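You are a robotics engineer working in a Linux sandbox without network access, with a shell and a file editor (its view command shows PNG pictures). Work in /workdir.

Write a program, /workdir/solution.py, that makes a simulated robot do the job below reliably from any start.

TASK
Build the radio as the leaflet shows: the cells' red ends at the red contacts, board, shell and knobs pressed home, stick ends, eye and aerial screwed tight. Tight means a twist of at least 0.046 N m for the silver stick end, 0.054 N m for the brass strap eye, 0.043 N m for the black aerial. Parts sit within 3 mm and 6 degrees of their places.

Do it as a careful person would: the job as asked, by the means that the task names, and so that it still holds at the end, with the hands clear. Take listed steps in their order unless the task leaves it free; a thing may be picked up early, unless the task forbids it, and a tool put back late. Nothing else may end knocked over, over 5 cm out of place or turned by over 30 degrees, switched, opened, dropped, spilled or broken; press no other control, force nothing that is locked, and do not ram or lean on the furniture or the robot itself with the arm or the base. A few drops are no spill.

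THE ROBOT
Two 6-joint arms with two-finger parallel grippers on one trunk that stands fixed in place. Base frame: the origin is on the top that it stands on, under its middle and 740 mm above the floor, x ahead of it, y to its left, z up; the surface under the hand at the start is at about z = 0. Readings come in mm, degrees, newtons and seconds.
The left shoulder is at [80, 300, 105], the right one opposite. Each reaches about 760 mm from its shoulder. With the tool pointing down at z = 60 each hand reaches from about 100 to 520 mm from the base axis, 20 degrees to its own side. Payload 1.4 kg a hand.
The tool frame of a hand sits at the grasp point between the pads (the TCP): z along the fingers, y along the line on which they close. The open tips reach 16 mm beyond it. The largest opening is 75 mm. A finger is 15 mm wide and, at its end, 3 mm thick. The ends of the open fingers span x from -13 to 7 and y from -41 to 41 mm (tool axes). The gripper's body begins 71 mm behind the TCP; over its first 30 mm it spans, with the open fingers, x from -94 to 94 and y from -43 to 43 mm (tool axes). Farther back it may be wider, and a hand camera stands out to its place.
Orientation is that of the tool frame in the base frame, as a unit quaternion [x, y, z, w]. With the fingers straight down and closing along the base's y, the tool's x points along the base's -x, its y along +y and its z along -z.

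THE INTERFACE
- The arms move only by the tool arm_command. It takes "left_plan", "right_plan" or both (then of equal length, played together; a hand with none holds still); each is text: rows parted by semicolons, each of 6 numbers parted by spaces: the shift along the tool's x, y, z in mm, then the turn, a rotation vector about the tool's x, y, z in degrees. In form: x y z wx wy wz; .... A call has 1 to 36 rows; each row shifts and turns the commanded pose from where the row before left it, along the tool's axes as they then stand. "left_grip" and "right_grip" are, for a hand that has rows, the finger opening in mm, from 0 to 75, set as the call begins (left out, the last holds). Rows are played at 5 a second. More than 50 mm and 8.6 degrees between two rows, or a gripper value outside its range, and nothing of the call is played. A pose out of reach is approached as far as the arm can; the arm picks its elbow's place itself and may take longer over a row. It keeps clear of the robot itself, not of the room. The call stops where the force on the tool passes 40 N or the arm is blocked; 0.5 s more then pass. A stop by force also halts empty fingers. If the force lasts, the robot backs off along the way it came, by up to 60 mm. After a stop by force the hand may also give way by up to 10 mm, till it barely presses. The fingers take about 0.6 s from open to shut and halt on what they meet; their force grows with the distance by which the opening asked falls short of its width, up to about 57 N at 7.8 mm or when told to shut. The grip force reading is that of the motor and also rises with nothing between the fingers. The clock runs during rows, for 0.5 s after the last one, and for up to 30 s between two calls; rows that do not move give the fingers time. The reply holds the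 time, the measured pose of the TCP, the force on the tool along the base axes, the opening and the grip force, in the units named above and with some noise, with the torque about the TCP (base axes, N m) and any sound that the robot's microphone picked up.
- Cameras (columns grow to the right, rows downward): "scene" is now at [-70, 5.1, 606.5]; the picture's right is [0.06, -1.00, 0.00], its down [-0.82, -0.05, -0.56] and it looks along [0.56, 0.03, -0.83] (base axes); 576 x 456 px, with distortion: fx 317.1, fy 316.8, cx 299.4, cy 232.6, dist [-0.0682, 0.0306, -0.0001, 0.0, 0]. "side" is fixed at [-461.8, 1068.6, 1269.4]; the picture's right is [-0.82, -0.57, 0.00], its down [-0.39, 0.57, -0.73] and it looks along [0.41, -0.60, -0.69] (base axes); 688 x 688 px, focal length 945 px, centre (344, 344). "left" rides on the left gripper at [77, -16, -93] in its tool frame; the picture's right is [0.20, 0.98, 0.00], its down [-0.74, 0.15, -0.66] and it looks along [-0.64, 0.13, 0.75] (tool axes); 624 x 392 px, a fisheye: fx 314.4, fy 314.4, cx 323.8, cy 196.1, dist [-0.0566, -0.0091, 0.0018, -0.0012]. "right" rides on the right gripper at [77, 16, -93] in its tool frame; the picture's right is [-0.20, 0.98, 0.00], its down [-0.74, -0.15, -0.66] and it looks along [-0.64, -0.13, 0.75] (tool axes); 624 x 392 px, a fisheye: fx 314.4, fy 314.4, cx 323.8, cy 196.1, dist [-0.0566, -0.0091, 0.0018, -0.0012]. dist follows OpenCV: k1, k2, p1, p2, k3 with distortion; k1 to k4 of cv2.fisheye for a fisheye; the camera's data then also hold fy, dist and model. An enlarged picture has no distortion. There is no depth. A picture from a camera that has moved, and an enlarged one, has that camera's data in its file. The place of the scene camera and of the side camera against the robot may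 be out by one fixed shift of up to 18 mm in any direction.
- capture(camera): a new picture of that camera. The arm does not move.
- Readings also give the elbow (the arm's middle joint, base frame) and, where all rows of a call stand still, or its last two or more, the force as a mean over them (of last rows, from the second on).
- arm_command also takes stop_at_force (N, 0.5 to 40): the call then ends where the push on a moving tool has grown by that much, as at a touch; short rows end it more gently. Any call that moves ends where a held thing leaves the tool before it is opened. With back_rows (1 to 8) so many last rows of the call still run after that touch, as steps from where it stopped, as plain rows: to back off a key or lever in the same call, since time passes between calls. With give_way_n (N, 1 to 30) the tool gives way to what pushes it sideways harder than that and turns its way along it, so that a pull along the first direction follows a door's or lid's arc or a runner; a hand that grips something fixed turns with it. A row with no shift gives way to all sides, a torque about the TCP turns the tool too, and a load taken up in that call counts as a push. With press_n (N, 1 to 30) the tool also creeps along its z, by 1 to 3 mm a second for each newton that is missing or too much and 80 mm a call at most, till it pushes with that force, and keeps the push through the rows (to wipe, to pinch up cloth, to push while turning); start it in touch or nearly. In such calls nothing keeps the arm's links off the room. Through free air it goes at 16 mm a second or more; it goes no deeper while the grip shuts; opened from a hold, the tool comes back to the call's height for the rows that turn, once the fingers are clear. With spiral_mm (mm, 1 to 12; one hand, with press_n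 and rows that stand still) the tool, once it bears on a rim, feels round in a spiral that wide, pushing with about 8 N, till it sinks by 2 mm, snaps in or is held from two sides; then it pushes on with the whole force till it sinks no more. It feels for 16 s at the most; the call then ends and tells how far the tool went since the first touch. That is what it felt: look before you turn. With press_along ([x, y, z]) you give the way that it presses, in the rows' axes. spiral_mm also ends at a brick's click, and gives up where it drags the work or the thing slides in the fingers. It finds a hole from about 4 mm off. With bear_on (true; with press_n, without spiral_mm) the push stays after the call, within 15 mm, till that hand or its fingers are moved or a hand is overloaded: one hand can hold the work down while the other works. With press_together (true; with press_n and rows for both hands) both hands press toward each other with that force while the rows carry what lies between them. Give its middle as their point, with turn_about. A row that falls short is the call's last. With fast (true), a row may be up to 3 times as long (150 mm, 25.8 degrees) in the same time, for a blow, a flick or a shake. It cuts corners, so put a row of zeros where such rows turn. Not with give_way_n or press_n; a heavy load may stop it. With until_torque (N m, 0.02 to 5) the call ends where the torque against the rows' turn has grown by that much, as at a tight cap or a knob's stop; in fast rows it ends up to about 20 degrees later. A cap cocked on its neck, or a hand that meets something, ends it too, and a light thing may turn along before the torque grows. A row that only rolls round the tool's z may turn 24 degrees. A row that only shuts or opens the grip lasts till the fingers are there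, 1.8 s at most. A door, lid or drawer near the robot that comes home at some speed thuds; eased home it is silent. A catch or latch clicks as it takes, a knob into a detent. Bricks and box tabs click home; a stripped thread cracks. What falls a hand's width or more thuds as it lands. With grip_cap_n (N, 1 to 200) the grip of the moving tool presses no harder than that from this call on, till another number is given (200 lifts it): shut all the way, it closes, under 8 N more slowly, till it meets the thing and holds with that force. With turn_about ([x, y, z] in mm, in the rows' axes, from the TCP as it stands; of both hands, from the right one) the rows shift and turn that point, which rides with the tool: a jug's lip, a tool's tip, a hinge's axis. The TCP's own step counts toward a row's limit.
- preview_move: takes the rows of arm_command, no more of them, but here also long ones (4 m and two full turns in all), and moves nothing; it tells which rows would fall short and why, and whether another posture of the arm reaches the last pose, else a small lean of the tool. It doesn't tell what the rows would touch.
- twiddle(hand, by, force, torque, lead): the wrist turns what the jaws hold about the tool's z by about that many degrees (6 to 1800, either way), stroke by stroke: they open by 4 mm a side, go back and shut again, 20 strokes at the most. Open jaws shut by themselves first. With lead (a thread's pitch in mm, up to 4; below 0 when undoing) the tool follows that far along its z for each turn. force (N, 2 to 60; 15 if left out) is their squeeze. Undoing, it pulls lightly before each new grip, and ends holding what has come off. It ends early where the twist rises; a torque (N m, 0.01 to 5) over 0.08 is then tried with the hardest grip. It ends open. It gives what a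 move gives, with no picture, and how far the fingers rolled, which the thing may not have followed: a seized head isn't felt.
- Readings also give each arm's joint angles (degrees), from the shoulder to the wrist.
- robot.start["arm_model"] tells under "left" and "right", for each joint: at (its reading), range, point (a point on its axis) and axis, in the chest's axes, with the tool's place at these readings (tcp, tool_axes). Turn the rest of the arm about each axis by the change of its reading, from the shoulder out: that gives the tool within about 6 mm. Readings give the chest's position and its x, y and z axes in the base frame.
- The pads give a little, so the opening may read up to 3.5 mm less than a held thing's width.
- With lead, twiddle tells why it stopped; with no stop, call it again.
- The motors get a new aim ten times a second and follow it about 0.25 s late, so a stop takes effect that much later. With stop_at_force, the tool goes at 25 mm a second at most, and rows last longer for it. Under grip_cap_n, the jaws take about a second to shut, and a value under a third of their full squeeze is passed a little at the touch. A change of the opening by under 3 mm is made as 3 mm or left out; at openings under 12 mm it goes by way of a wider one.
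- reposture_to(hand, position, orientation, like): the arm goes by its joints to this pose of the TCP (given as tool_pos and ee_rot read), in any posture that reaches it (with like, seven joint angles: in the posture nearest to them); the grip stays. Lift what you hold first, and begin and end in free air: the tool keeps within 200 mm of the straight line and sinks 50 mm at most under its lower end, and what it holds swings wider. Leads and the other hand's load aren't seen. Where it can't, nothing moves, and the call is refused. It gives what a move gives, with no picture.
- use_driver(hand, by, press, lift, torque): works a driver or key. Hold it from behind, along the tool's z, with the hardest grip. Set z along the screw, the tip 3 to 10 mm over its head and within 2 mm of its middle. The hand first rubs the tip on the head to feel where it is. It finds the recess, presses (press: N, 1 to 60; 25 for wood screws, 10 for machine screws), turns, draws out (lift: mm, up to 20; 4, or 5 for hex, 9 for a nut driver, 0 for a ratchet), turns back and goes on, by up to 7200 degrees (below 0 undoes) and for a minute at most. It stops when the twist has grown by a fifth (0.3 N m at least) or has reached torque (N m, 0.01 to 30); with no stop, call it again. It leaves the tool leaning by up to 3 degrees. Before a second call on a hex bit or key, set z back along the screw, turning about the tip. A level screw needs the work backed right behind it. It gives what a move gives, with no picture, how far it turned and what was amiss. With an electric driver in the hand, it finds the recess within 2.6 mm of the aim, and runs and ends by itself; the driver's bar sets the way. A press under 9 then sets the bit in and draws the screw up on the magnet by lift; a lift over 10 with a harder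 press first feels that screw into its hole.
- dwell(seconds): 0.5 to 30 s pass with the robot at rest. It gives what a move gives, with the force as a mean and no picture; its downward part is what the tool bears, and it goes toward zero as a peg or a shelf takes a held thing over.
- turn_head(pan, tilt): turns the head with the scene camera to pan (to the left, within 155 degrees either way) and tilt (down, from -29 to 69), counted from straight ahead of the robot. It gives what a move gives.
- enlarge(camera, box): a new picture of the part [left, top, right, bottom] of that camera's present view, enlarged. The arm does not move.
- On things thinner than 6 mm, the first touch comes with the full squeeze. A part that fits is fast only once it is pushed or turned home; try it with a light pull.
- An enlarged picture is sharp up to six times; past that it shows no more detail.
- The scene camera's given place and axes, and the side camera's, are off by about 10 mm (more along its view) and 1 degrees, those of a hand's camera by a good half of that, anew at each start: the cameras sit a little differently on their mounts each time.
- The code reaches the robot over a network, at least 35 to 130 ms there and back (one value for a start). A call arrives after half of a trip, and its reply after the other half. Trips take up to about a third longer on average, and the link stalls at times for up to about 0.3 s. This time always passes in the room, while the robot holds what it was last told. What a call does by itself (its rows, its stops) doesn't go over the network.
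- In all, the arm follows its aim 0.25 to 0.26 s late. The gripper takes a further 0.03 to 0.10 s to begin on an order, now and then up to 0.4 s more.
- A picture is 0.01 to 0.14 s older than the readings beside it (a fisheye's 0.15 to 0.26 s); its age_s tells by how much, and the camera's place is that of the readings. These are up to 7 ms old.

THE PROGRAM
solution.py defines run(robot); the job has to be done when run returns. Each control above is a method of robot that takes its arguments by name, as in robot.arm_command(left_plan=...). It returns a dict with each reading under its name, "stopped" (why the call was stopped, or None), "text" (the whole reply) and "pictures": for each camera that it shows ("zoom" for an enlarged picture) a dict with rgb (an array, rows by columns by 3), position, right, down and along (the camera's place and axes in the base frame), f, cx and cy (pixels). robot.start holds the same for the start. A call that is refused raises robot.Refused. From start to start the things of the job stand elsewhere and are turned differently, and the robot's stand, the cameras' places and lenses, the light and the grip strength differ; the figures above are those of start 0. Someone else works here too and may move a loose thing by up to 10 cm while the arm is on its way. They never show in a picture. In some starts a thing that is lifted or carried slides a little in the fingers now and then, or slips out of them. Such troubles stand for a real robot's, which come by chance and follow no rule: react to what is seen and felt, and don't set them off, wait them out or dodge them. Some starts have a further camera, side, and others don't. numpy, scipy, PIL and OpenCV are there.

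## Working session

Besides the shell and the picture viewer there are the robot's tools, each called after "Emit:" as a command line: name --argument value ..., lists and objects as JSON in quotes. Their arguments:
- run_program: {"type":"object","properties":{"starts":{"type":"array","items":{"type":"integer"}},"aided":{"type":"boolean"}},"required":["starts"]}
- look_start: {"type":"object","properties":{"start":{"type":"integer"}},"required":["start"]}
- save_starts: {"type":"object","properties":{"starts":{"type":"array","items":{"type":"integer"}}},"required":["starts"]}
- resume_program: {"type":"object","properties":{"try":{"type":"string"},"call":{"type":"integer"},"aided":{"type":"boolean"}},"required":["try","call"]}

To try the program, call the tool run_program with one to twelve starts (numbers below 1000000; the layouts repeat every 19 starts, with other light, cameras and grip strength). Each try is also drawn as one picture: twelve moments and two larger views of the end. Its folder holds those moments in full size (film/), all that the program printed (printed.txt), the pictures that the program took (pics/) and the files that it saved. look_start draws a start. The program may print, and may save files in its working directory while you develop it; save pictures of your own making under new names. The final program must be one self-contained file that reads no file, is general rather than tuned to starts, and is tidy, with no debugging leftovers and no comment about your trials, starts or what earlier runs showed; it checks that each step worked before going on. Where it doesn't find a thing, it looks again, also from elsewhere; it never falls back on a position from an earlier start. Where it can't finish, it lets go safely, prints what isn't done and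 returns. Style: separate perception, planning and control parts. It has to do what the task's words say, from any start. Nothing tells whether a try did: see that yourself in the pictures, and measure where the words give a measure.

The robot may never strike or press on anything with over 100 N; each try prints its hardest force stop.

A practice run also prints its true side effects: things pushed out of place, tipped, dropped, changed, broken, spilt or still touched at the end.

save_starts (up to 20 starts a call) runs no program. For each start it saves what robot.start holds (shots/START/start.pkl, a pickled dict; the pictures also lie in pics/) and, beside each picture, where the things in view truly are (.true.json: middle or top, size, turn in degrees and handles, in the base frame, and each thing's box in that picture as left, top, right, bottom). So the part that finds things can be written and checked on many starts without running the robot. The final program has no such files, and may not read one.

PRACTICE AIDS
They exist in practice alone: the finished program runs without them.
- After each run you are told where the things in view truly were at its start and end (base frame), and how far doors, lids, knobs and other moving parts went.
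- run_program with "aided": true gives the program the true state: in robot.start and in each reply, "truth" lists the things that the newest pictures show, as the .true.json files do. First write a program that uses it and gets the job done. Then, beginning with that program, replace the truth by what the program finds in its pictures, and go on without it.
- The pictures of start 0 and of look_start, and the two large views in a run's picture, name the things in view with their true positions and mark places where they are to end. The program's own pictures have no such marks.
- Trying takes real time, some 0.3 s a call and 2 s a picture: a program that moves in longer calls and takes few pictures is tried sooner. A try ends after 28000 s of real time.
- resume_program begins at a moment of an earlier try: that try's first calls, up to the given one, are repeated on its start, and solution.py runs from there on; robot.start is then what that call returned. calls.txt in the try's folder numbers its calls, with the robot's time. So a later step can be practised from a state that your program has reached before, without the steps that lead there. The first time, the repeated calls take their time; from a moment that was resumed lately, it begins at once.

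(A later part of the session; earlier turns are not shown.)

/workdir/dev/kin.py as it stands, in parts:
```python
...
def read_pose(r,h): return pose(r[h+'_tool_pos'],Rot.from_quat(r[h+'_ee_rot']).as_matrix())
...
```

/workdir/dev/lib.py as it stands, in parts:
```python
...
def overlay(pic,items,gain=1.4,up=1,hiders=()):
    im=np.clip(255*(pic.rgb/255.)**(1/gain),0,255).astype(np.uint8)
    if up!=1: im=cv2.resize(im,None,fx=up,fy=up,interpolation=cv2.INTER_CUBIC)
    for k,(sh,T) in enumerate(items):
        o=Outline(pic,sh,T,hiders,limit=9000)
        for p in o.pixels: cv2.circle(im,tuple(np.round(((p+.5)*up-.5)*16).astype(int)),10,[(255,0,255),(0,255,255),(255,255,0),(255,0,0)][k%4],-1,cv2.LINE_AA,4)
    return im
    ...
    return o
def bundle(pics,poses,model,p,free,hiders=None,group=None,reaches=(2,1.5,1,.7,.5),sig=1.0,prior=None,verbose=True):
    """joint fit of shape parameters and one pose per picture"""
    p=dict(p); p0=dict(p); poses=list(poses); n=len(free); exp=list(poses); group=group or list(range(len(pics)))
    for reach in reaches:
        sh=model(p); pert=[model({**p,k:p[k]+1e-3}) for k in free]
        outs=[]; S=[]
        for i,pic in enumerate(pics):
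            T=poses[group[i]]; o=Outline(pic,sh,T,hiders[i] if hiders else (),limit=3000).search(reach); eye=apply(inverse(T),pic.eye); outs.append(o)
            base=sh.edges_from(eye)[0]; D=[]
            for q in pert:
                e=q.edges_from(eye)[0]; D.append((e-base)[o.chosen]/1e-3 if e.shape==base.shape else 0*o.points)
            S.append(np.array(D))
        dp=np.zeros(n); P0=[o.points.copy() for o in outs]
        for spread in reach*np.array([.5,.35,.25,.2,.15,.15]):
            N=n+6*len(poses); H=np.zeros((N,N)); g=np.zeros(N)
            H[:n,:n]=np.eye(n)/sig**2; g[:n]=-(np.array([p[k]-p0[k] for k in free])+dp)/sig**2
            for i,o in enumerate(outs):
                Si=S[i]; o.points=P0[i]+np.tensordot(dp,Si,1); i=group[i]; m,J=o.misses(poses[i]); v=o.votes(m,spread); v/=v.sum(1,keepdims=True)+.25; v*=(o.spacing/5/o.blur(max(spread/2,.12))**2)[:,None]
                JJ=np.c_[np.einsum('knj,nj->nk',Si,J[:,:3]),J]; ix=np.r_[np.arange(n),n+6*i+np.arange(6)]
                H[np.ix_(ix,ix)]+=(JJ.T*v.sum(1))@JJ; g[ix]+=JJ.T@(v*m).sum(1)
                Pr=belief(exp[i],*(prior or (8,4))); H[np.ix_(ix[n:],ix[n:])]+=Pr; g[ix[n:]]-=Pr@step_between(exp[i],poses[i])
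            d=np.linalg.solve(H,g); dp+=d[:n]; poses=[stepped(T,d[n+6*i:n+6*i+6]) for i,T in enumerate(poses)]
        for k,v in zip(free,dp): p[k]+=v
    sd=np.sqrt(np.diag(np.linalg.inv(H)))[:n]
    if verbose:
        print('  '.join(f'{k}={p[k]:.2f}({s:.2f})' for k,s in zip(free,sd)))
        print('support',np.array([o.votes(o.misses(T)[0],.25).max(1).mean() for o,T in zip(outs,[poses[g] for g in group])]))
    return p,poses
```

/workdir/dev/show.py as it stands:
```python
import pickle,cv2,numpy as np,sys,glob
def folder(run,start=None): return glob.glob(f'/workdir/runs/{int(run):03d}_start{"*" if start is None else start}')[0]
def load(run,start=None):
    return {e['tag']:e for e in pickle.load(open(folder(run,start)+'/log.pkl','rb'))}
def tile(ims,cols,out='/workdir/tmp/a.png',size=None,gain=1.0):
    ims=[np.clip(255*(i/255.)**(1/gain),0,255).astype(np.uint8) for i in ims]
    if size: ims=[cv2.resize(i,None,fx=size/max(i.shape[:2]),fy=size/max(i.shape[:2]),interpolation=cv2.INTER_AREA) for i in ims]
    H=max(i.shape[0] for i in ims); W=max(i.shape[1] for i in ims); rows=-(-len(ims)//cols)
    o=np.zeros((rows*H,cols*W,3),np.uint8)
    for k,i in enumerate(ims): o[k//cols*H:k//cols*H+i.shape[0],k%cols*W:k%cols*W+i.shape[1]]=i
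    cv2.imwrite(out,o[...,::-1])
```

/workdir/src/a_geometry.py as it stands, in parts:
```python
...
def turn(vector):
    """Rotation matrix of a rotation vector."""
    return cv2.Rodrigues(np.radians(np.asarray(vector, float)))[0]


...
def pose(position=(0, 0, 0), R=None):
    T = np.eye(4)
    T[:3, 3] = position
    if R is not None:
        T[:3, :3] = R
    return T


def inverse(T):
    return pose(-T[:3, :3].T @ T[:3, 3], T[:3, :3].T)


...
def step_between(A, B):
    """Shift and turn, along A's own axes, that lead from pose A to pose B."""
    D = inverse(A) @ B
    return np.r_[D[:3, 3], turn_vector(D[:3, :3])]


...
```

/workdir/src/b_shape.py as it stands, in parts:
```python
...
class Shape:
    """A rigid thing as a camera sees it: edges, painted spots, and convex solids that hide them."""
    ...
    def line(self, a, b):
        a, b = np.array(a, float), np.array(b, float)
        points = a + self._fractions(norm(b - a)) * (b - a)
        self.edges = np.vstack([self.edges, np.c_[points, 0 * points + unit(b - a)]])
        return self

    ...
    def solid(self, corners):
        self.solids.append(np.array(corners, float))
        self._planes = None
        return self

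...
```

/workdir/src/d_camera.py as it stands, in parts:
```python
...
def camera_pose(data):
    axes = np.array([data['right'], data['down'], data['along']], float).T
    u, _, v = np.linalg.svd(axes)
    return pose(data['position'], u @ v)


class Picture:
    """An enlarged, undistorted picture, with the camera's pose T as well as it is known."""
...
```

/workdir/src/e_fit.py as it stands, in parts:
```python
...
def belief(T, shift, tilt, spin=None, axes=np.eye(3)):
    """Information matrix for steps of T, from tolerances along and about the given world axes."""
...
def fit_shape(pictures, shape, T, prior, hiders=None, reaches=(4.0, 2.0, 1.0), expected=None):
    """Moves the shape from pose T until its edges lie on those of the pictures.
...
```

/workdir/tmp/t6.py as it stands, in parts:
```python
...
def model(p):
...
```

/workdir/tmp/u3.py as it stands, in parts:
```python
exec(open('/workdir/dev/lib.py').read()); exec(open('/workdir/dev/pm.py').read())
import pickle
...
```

View /workdir/tmp/a.png

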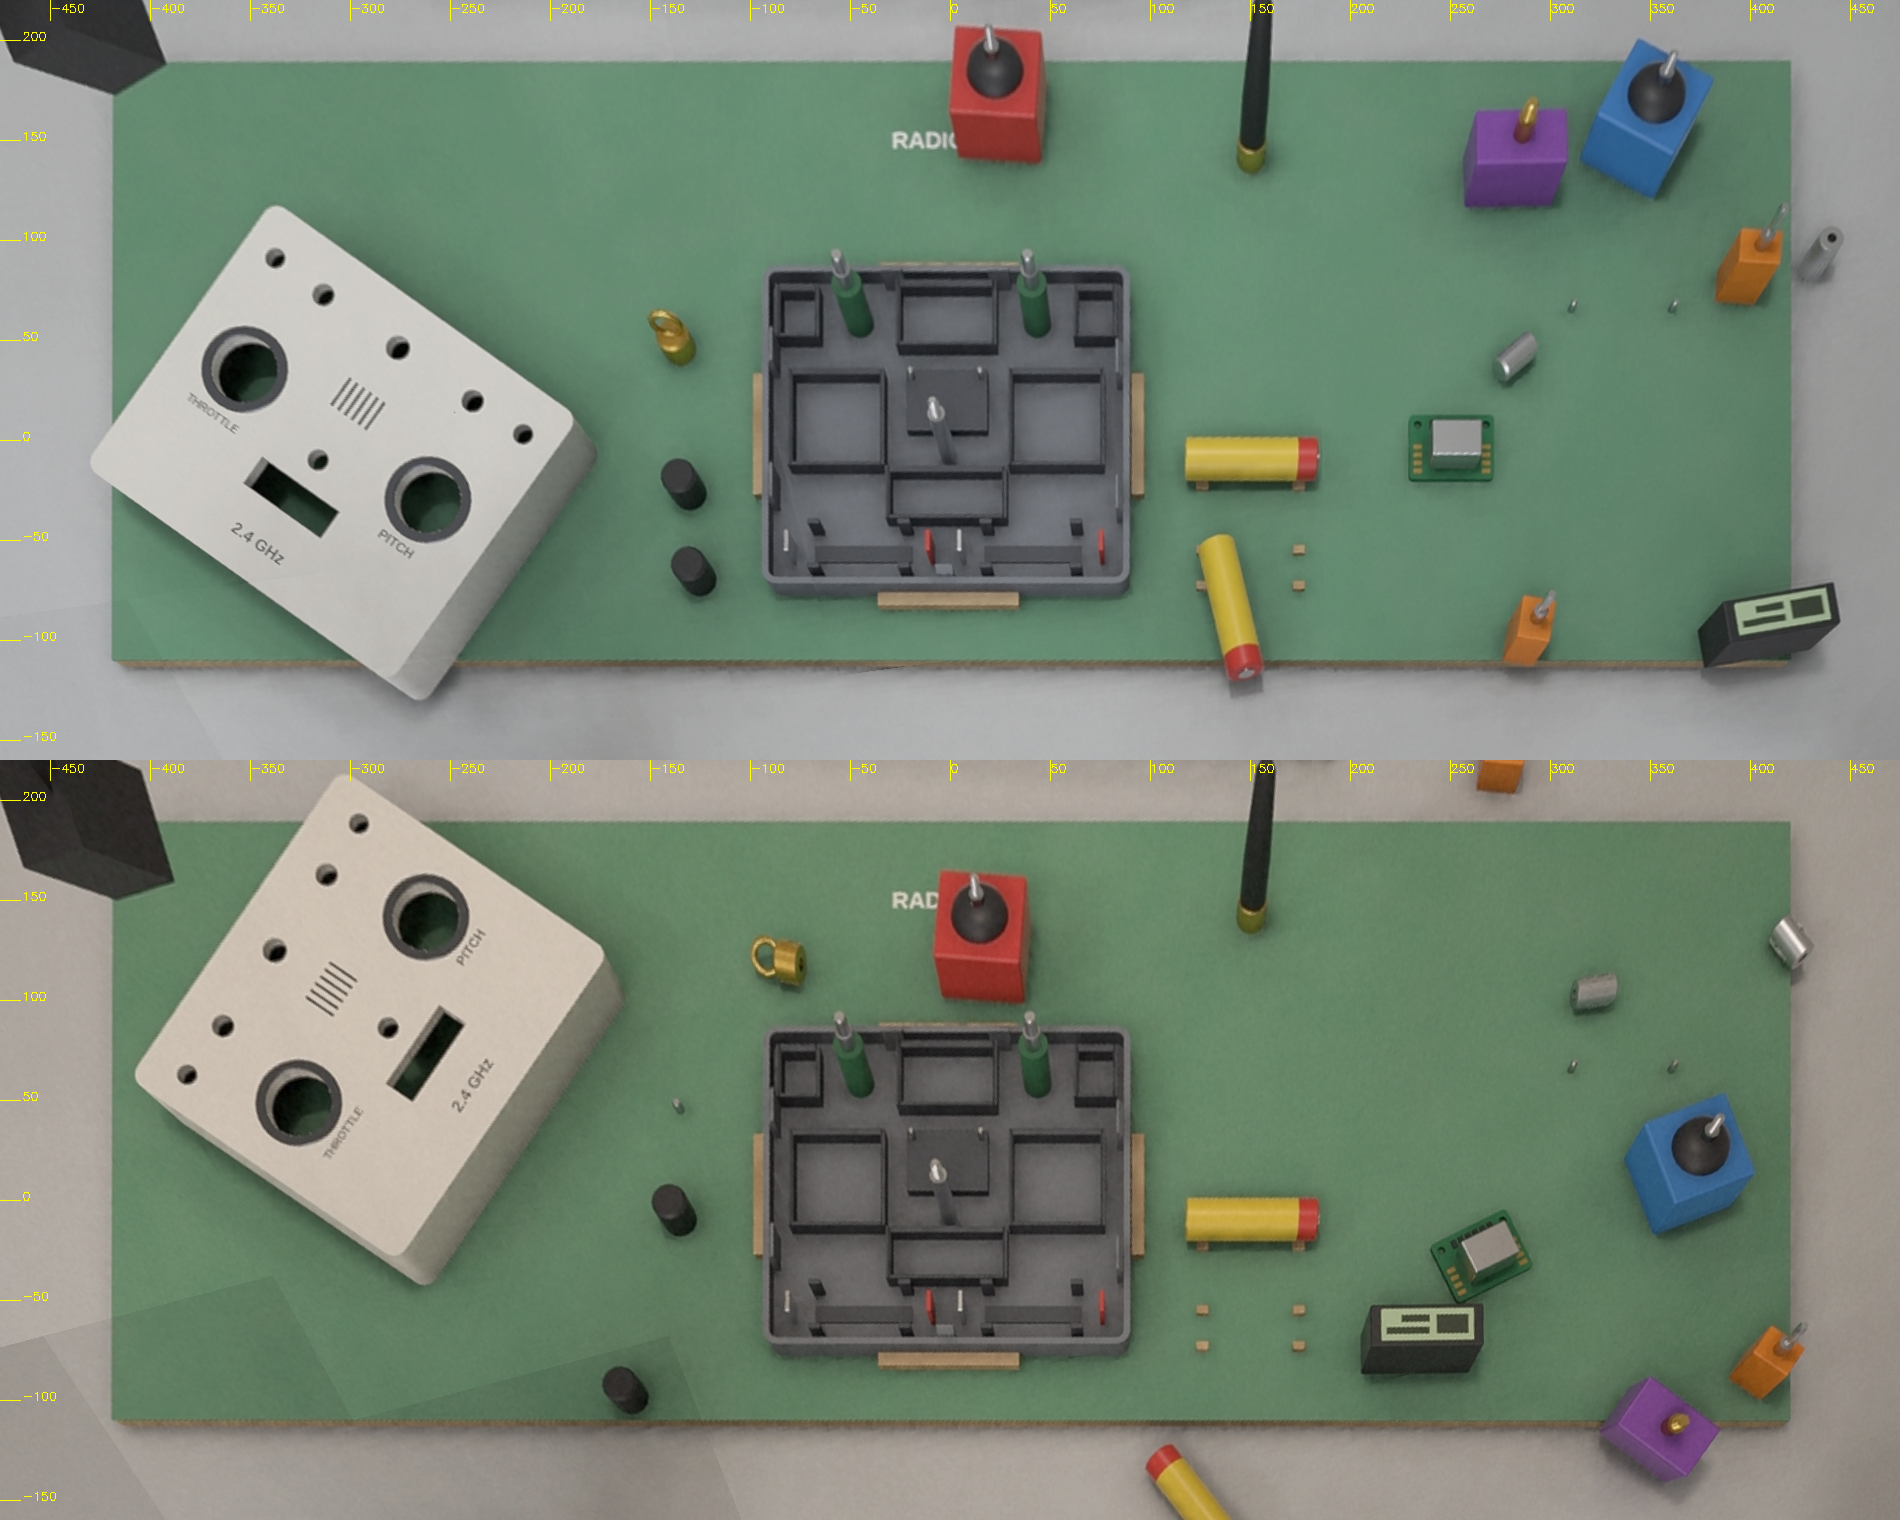

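```bash
cd /workdir
python - <<'E'
import sys; sys.path.insert(0,'/workdir/dev')
from show import *
L=load(6); print([t for t in L if t[0] in 'GF'])
tile([L[t]['pic']['rgb'] for t in 'G0 G2 G5 F45 F20 F0'.split()],3,gain=2.0)
E
```

```text
['G0', 'Gz0', 'Gz1', 'G2', 'Gz2', 'Gz3', 'Gz4', 'G5', 'Gz5', 'F75f', 'F75', 'F45f', 'F45', 'F20f', 'F20', 'F0f', 'F0']
```

View /workdir/tmp/a.png

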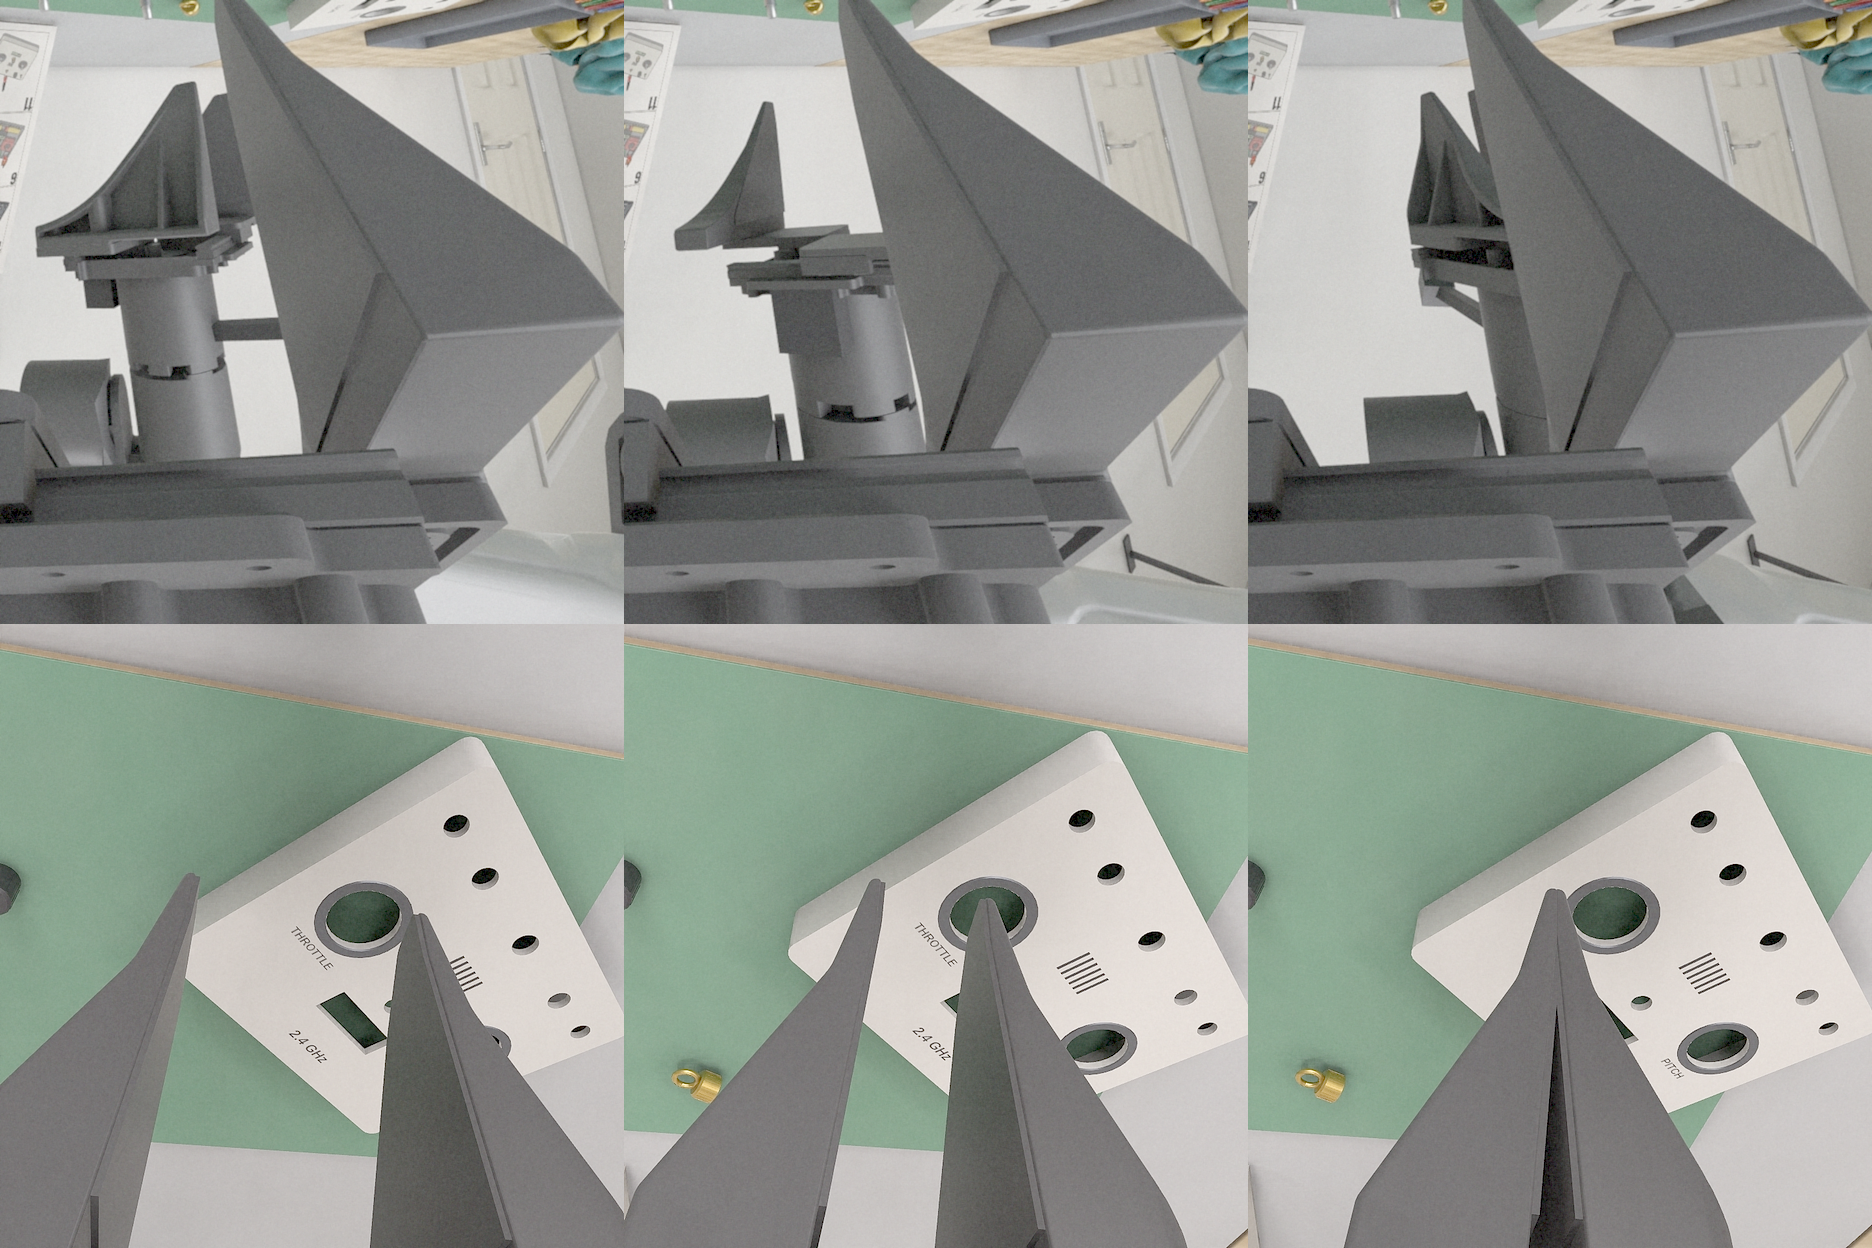

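```bash
cd /workdir; python - <<'E'
s=open('dev/lib.py').read()
s=s.replace("sig=1.0,prior=None,verbose=True)","sig=1.0,prior=None,verbose=True,args=None,priors=None,exp=None)")
s=s.replace("exp=list(poses); group","exp=exp or list(poses); args=args or [()]*len(pics); group")
s=s.replace("        sh=model(p); pert=[model({**p,k:p[k]+1e-3}) for k in free]\n","        M={a:(model(p,*a),[model({**p,k:p[k]+1e-3},*a) for k in free]) for a in set(args)}\n")
s=s.replace("            T=poses[group[i]]; o=Outline","            sh,pert=M[args[i]]; T=poses[group[i]]; o=Outline")
s=s.replace("Pr=belief(exp[i],*(prior or (8,4)));","Pr=(priors[i] if priors else belief(exp[i],*(prior or (8,4))))/group.count(i);")
open('dev/lib.py','w').write(s)
E
cat > tmp/u5.py <<'E'
exec(open('/workdir/dev/lib.py').read())
import pickle, kin
def mount(e,h): return inverse(kin.read_pose(e['read'],h))@camera_pose(e['pic'])
def finger(p,w):
    s=Shape(1.5)
    for k in(-1,1):
        m=lambda x,y,z: np.array([x,k*(y+w/2+p['y0']),z])
        xf=lambda z: p['xf']+p['xs']*(16-z)/66
        toe=lambda z: p['toe']*max(0,-z)/50
        A=m(xf(16),0,16); B=m(xf(16),p['yt'],16); K=m(xf(p['zk']),p['yk'],p['zk']); K2=m(xf(-40),p['y2'],-40); C=m(p['xb'],0,p['zb']); D=m(p['xd'],p['toe']*.2,-10); E=m(p['xe'],p['toe']*.6,-30)
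        I=m(xf(0),0,0); I2=m(xf(-40),toe(-40),-40)
        s.line(A,B); s.line(B,K); s.line(K,K2); s.line(A,C); s.line(C,D); s.line(D,E); s.line(A,I); s.line(I,I2)
        s.solid([A,B,C,C+[0,k*1,0],K,I,D]); s.solid([K,K2,I2,I,D,E])
    return s
p=dict(y0=0,xf=6,xs=0,toe=2,yt=2.5,zk=-7,yk=7,y2=20,xb=-4,zb=16,xd=-20,xe=-37)
pics=[];group=[];args=[];exp=[];priors=[];poses=[]
def add(L,tags,h,M=None):
    M0=mount(L[tags[0]],h) if M is None else M; g=len(exp); ps=[Picture(L[t]['pic'],M0) for t in tags]; ws=[round(L[t]['read'][h+'_width']*2)/2 for t in tags]
    best=None
    for d in itertools.product((-4,0,4),(-3,3),(-4,0,4)):
        f=fit_shape(ps[:1],finger(p,ws[0]),pose(d),belief(np.eye(4),5,1),reaches=(4,2,1),expected=np.eye(4))
        if best is None or f.support>best.support: best=f
    pics.extend(ps); group.extend([g]*len(ps)); args.extend((w,) for w in ws); exp.append(np.eye(4)); poses.append(best.T)
    priors.append(belief(np.eye(4),4,.5) if M is None else belief(np.eye(4),(.3,.3,2),.15))
L6=load(6); L8=load(8)
add(L6,['F75','F45','F20','F0'],'left')
M9=pose([-2.6,1.44,6.0],turn([-.15,.06,-.5]))@pose([77.2,-16.14,-93.16],mount(L8['H0+'],'left')[:3,:3])
add(L8,['H0+','W1','W5','W9'],'left',M9)
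for s in (22,30,36,25,45,31,33,24):
    L=load(9,s)
    for h in('left','right'): add(L,[f'J{h}{i}' for i in range(3) if f'J{h}{i}' in L],h)
p,poses=bundle(pics,poses,finger,p,list(p),group=group,args=args,priors=priors,exp=exp,reaches=(2,1.5,1,.7,.5,.5),sig=2)
print(np.array([step_between(np.eye(4),T) for T in poses])); pickle.dump(p,open('tmp/finger.pkl','wb'))
tile([overlay(pics[i],[(finger(p,*args[i]),poses[group[i]])],gain=1.8)[200:] for i in (1,3,4,8,12,17)],3)
E
time python tmp/u5.py
```

```text
y0=-0.08(0.04)  xf=6.51(0.30)  xs=0.98(0.22)  toe=2.86(0.10)  yt=2.77(0.06)  zk=-11.34(0.31)  yk=7.39(0.09)  y2=18.91(0.16)  xb=-5.38(0.36)  zb=16.03(0.25)  xd=-27.42(0.33)  xe=-44.42(0.41)
support [0.87 0.89 0.85 0.35 0.89 0.86 0.93 0.87 0.88 0.89 0.86 0.81 0.79 0.87 0.83 0.85 0.85 0.85 0.77 0.83 0.82 0.82 0.81 0.86 0.79 0.86 0.8  0.79 0.9  0.83 0.71 0.83 0.82
 0.8  0.82 0.83 0.79 0.77 0.81 0.84 0.85 0.83 0.74 0.8  0.78 0.76 0.81 0.87 0.81 0.81 0.87 0.85 0.83 0.79 0.68 0.86]
[[ -4.33  -0.52  -1.02  -0.2    0.     0.46]
 [ -0.37   0.07  -2.17  -0.07   0.09   0.01]
 [ -6.99   4.22   3.83  -0.11  -0.11  -0.01]
 [ -2.86  -1.55   2.15   0.47   0.2    0.26]
 [  5.73  -1.19  -1.17  -0.68  -0.02  -0.02]
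 [  1.69  -0.27  -0.54   0.44  -0.09   0.12]
 [ -8.32   2.38   4.12   0.19   0.05   0.09]
 [  0.84   2.77 -12.28  -0.35  -0.44   0.34]
 [  8.16  -1.13  -9.17   0.42   0.34   0.21]
 [  2.29   3.84  -5.43   0.57   0.1   -0.68]
 [  1.54  -0.72   5.48  -0.27   0.33   0.08]
 [  3.71   4.34  -0.83   0.35   0.13  -0.06]
 [ -3.49  -5.38   6.98   0.17  -0.17   0.26]
 [  3.64  -2.06  -4.42  -0.8   -0.18  -0.22]
 [ -1.9    6.56   1.68  -0.21  -0.46   0.33]
 [  2.98  -4.1    1.05  -0.12   0.24   0.23]
 [  2.01   2.78   5.     0.46   0.3   -0.43]
 [ -2.06   2.25  -1.39  -0.58   0.06  -0.6 ]]
real	0m10.230s
user	0m9.675s
sys	0m0.707s
```

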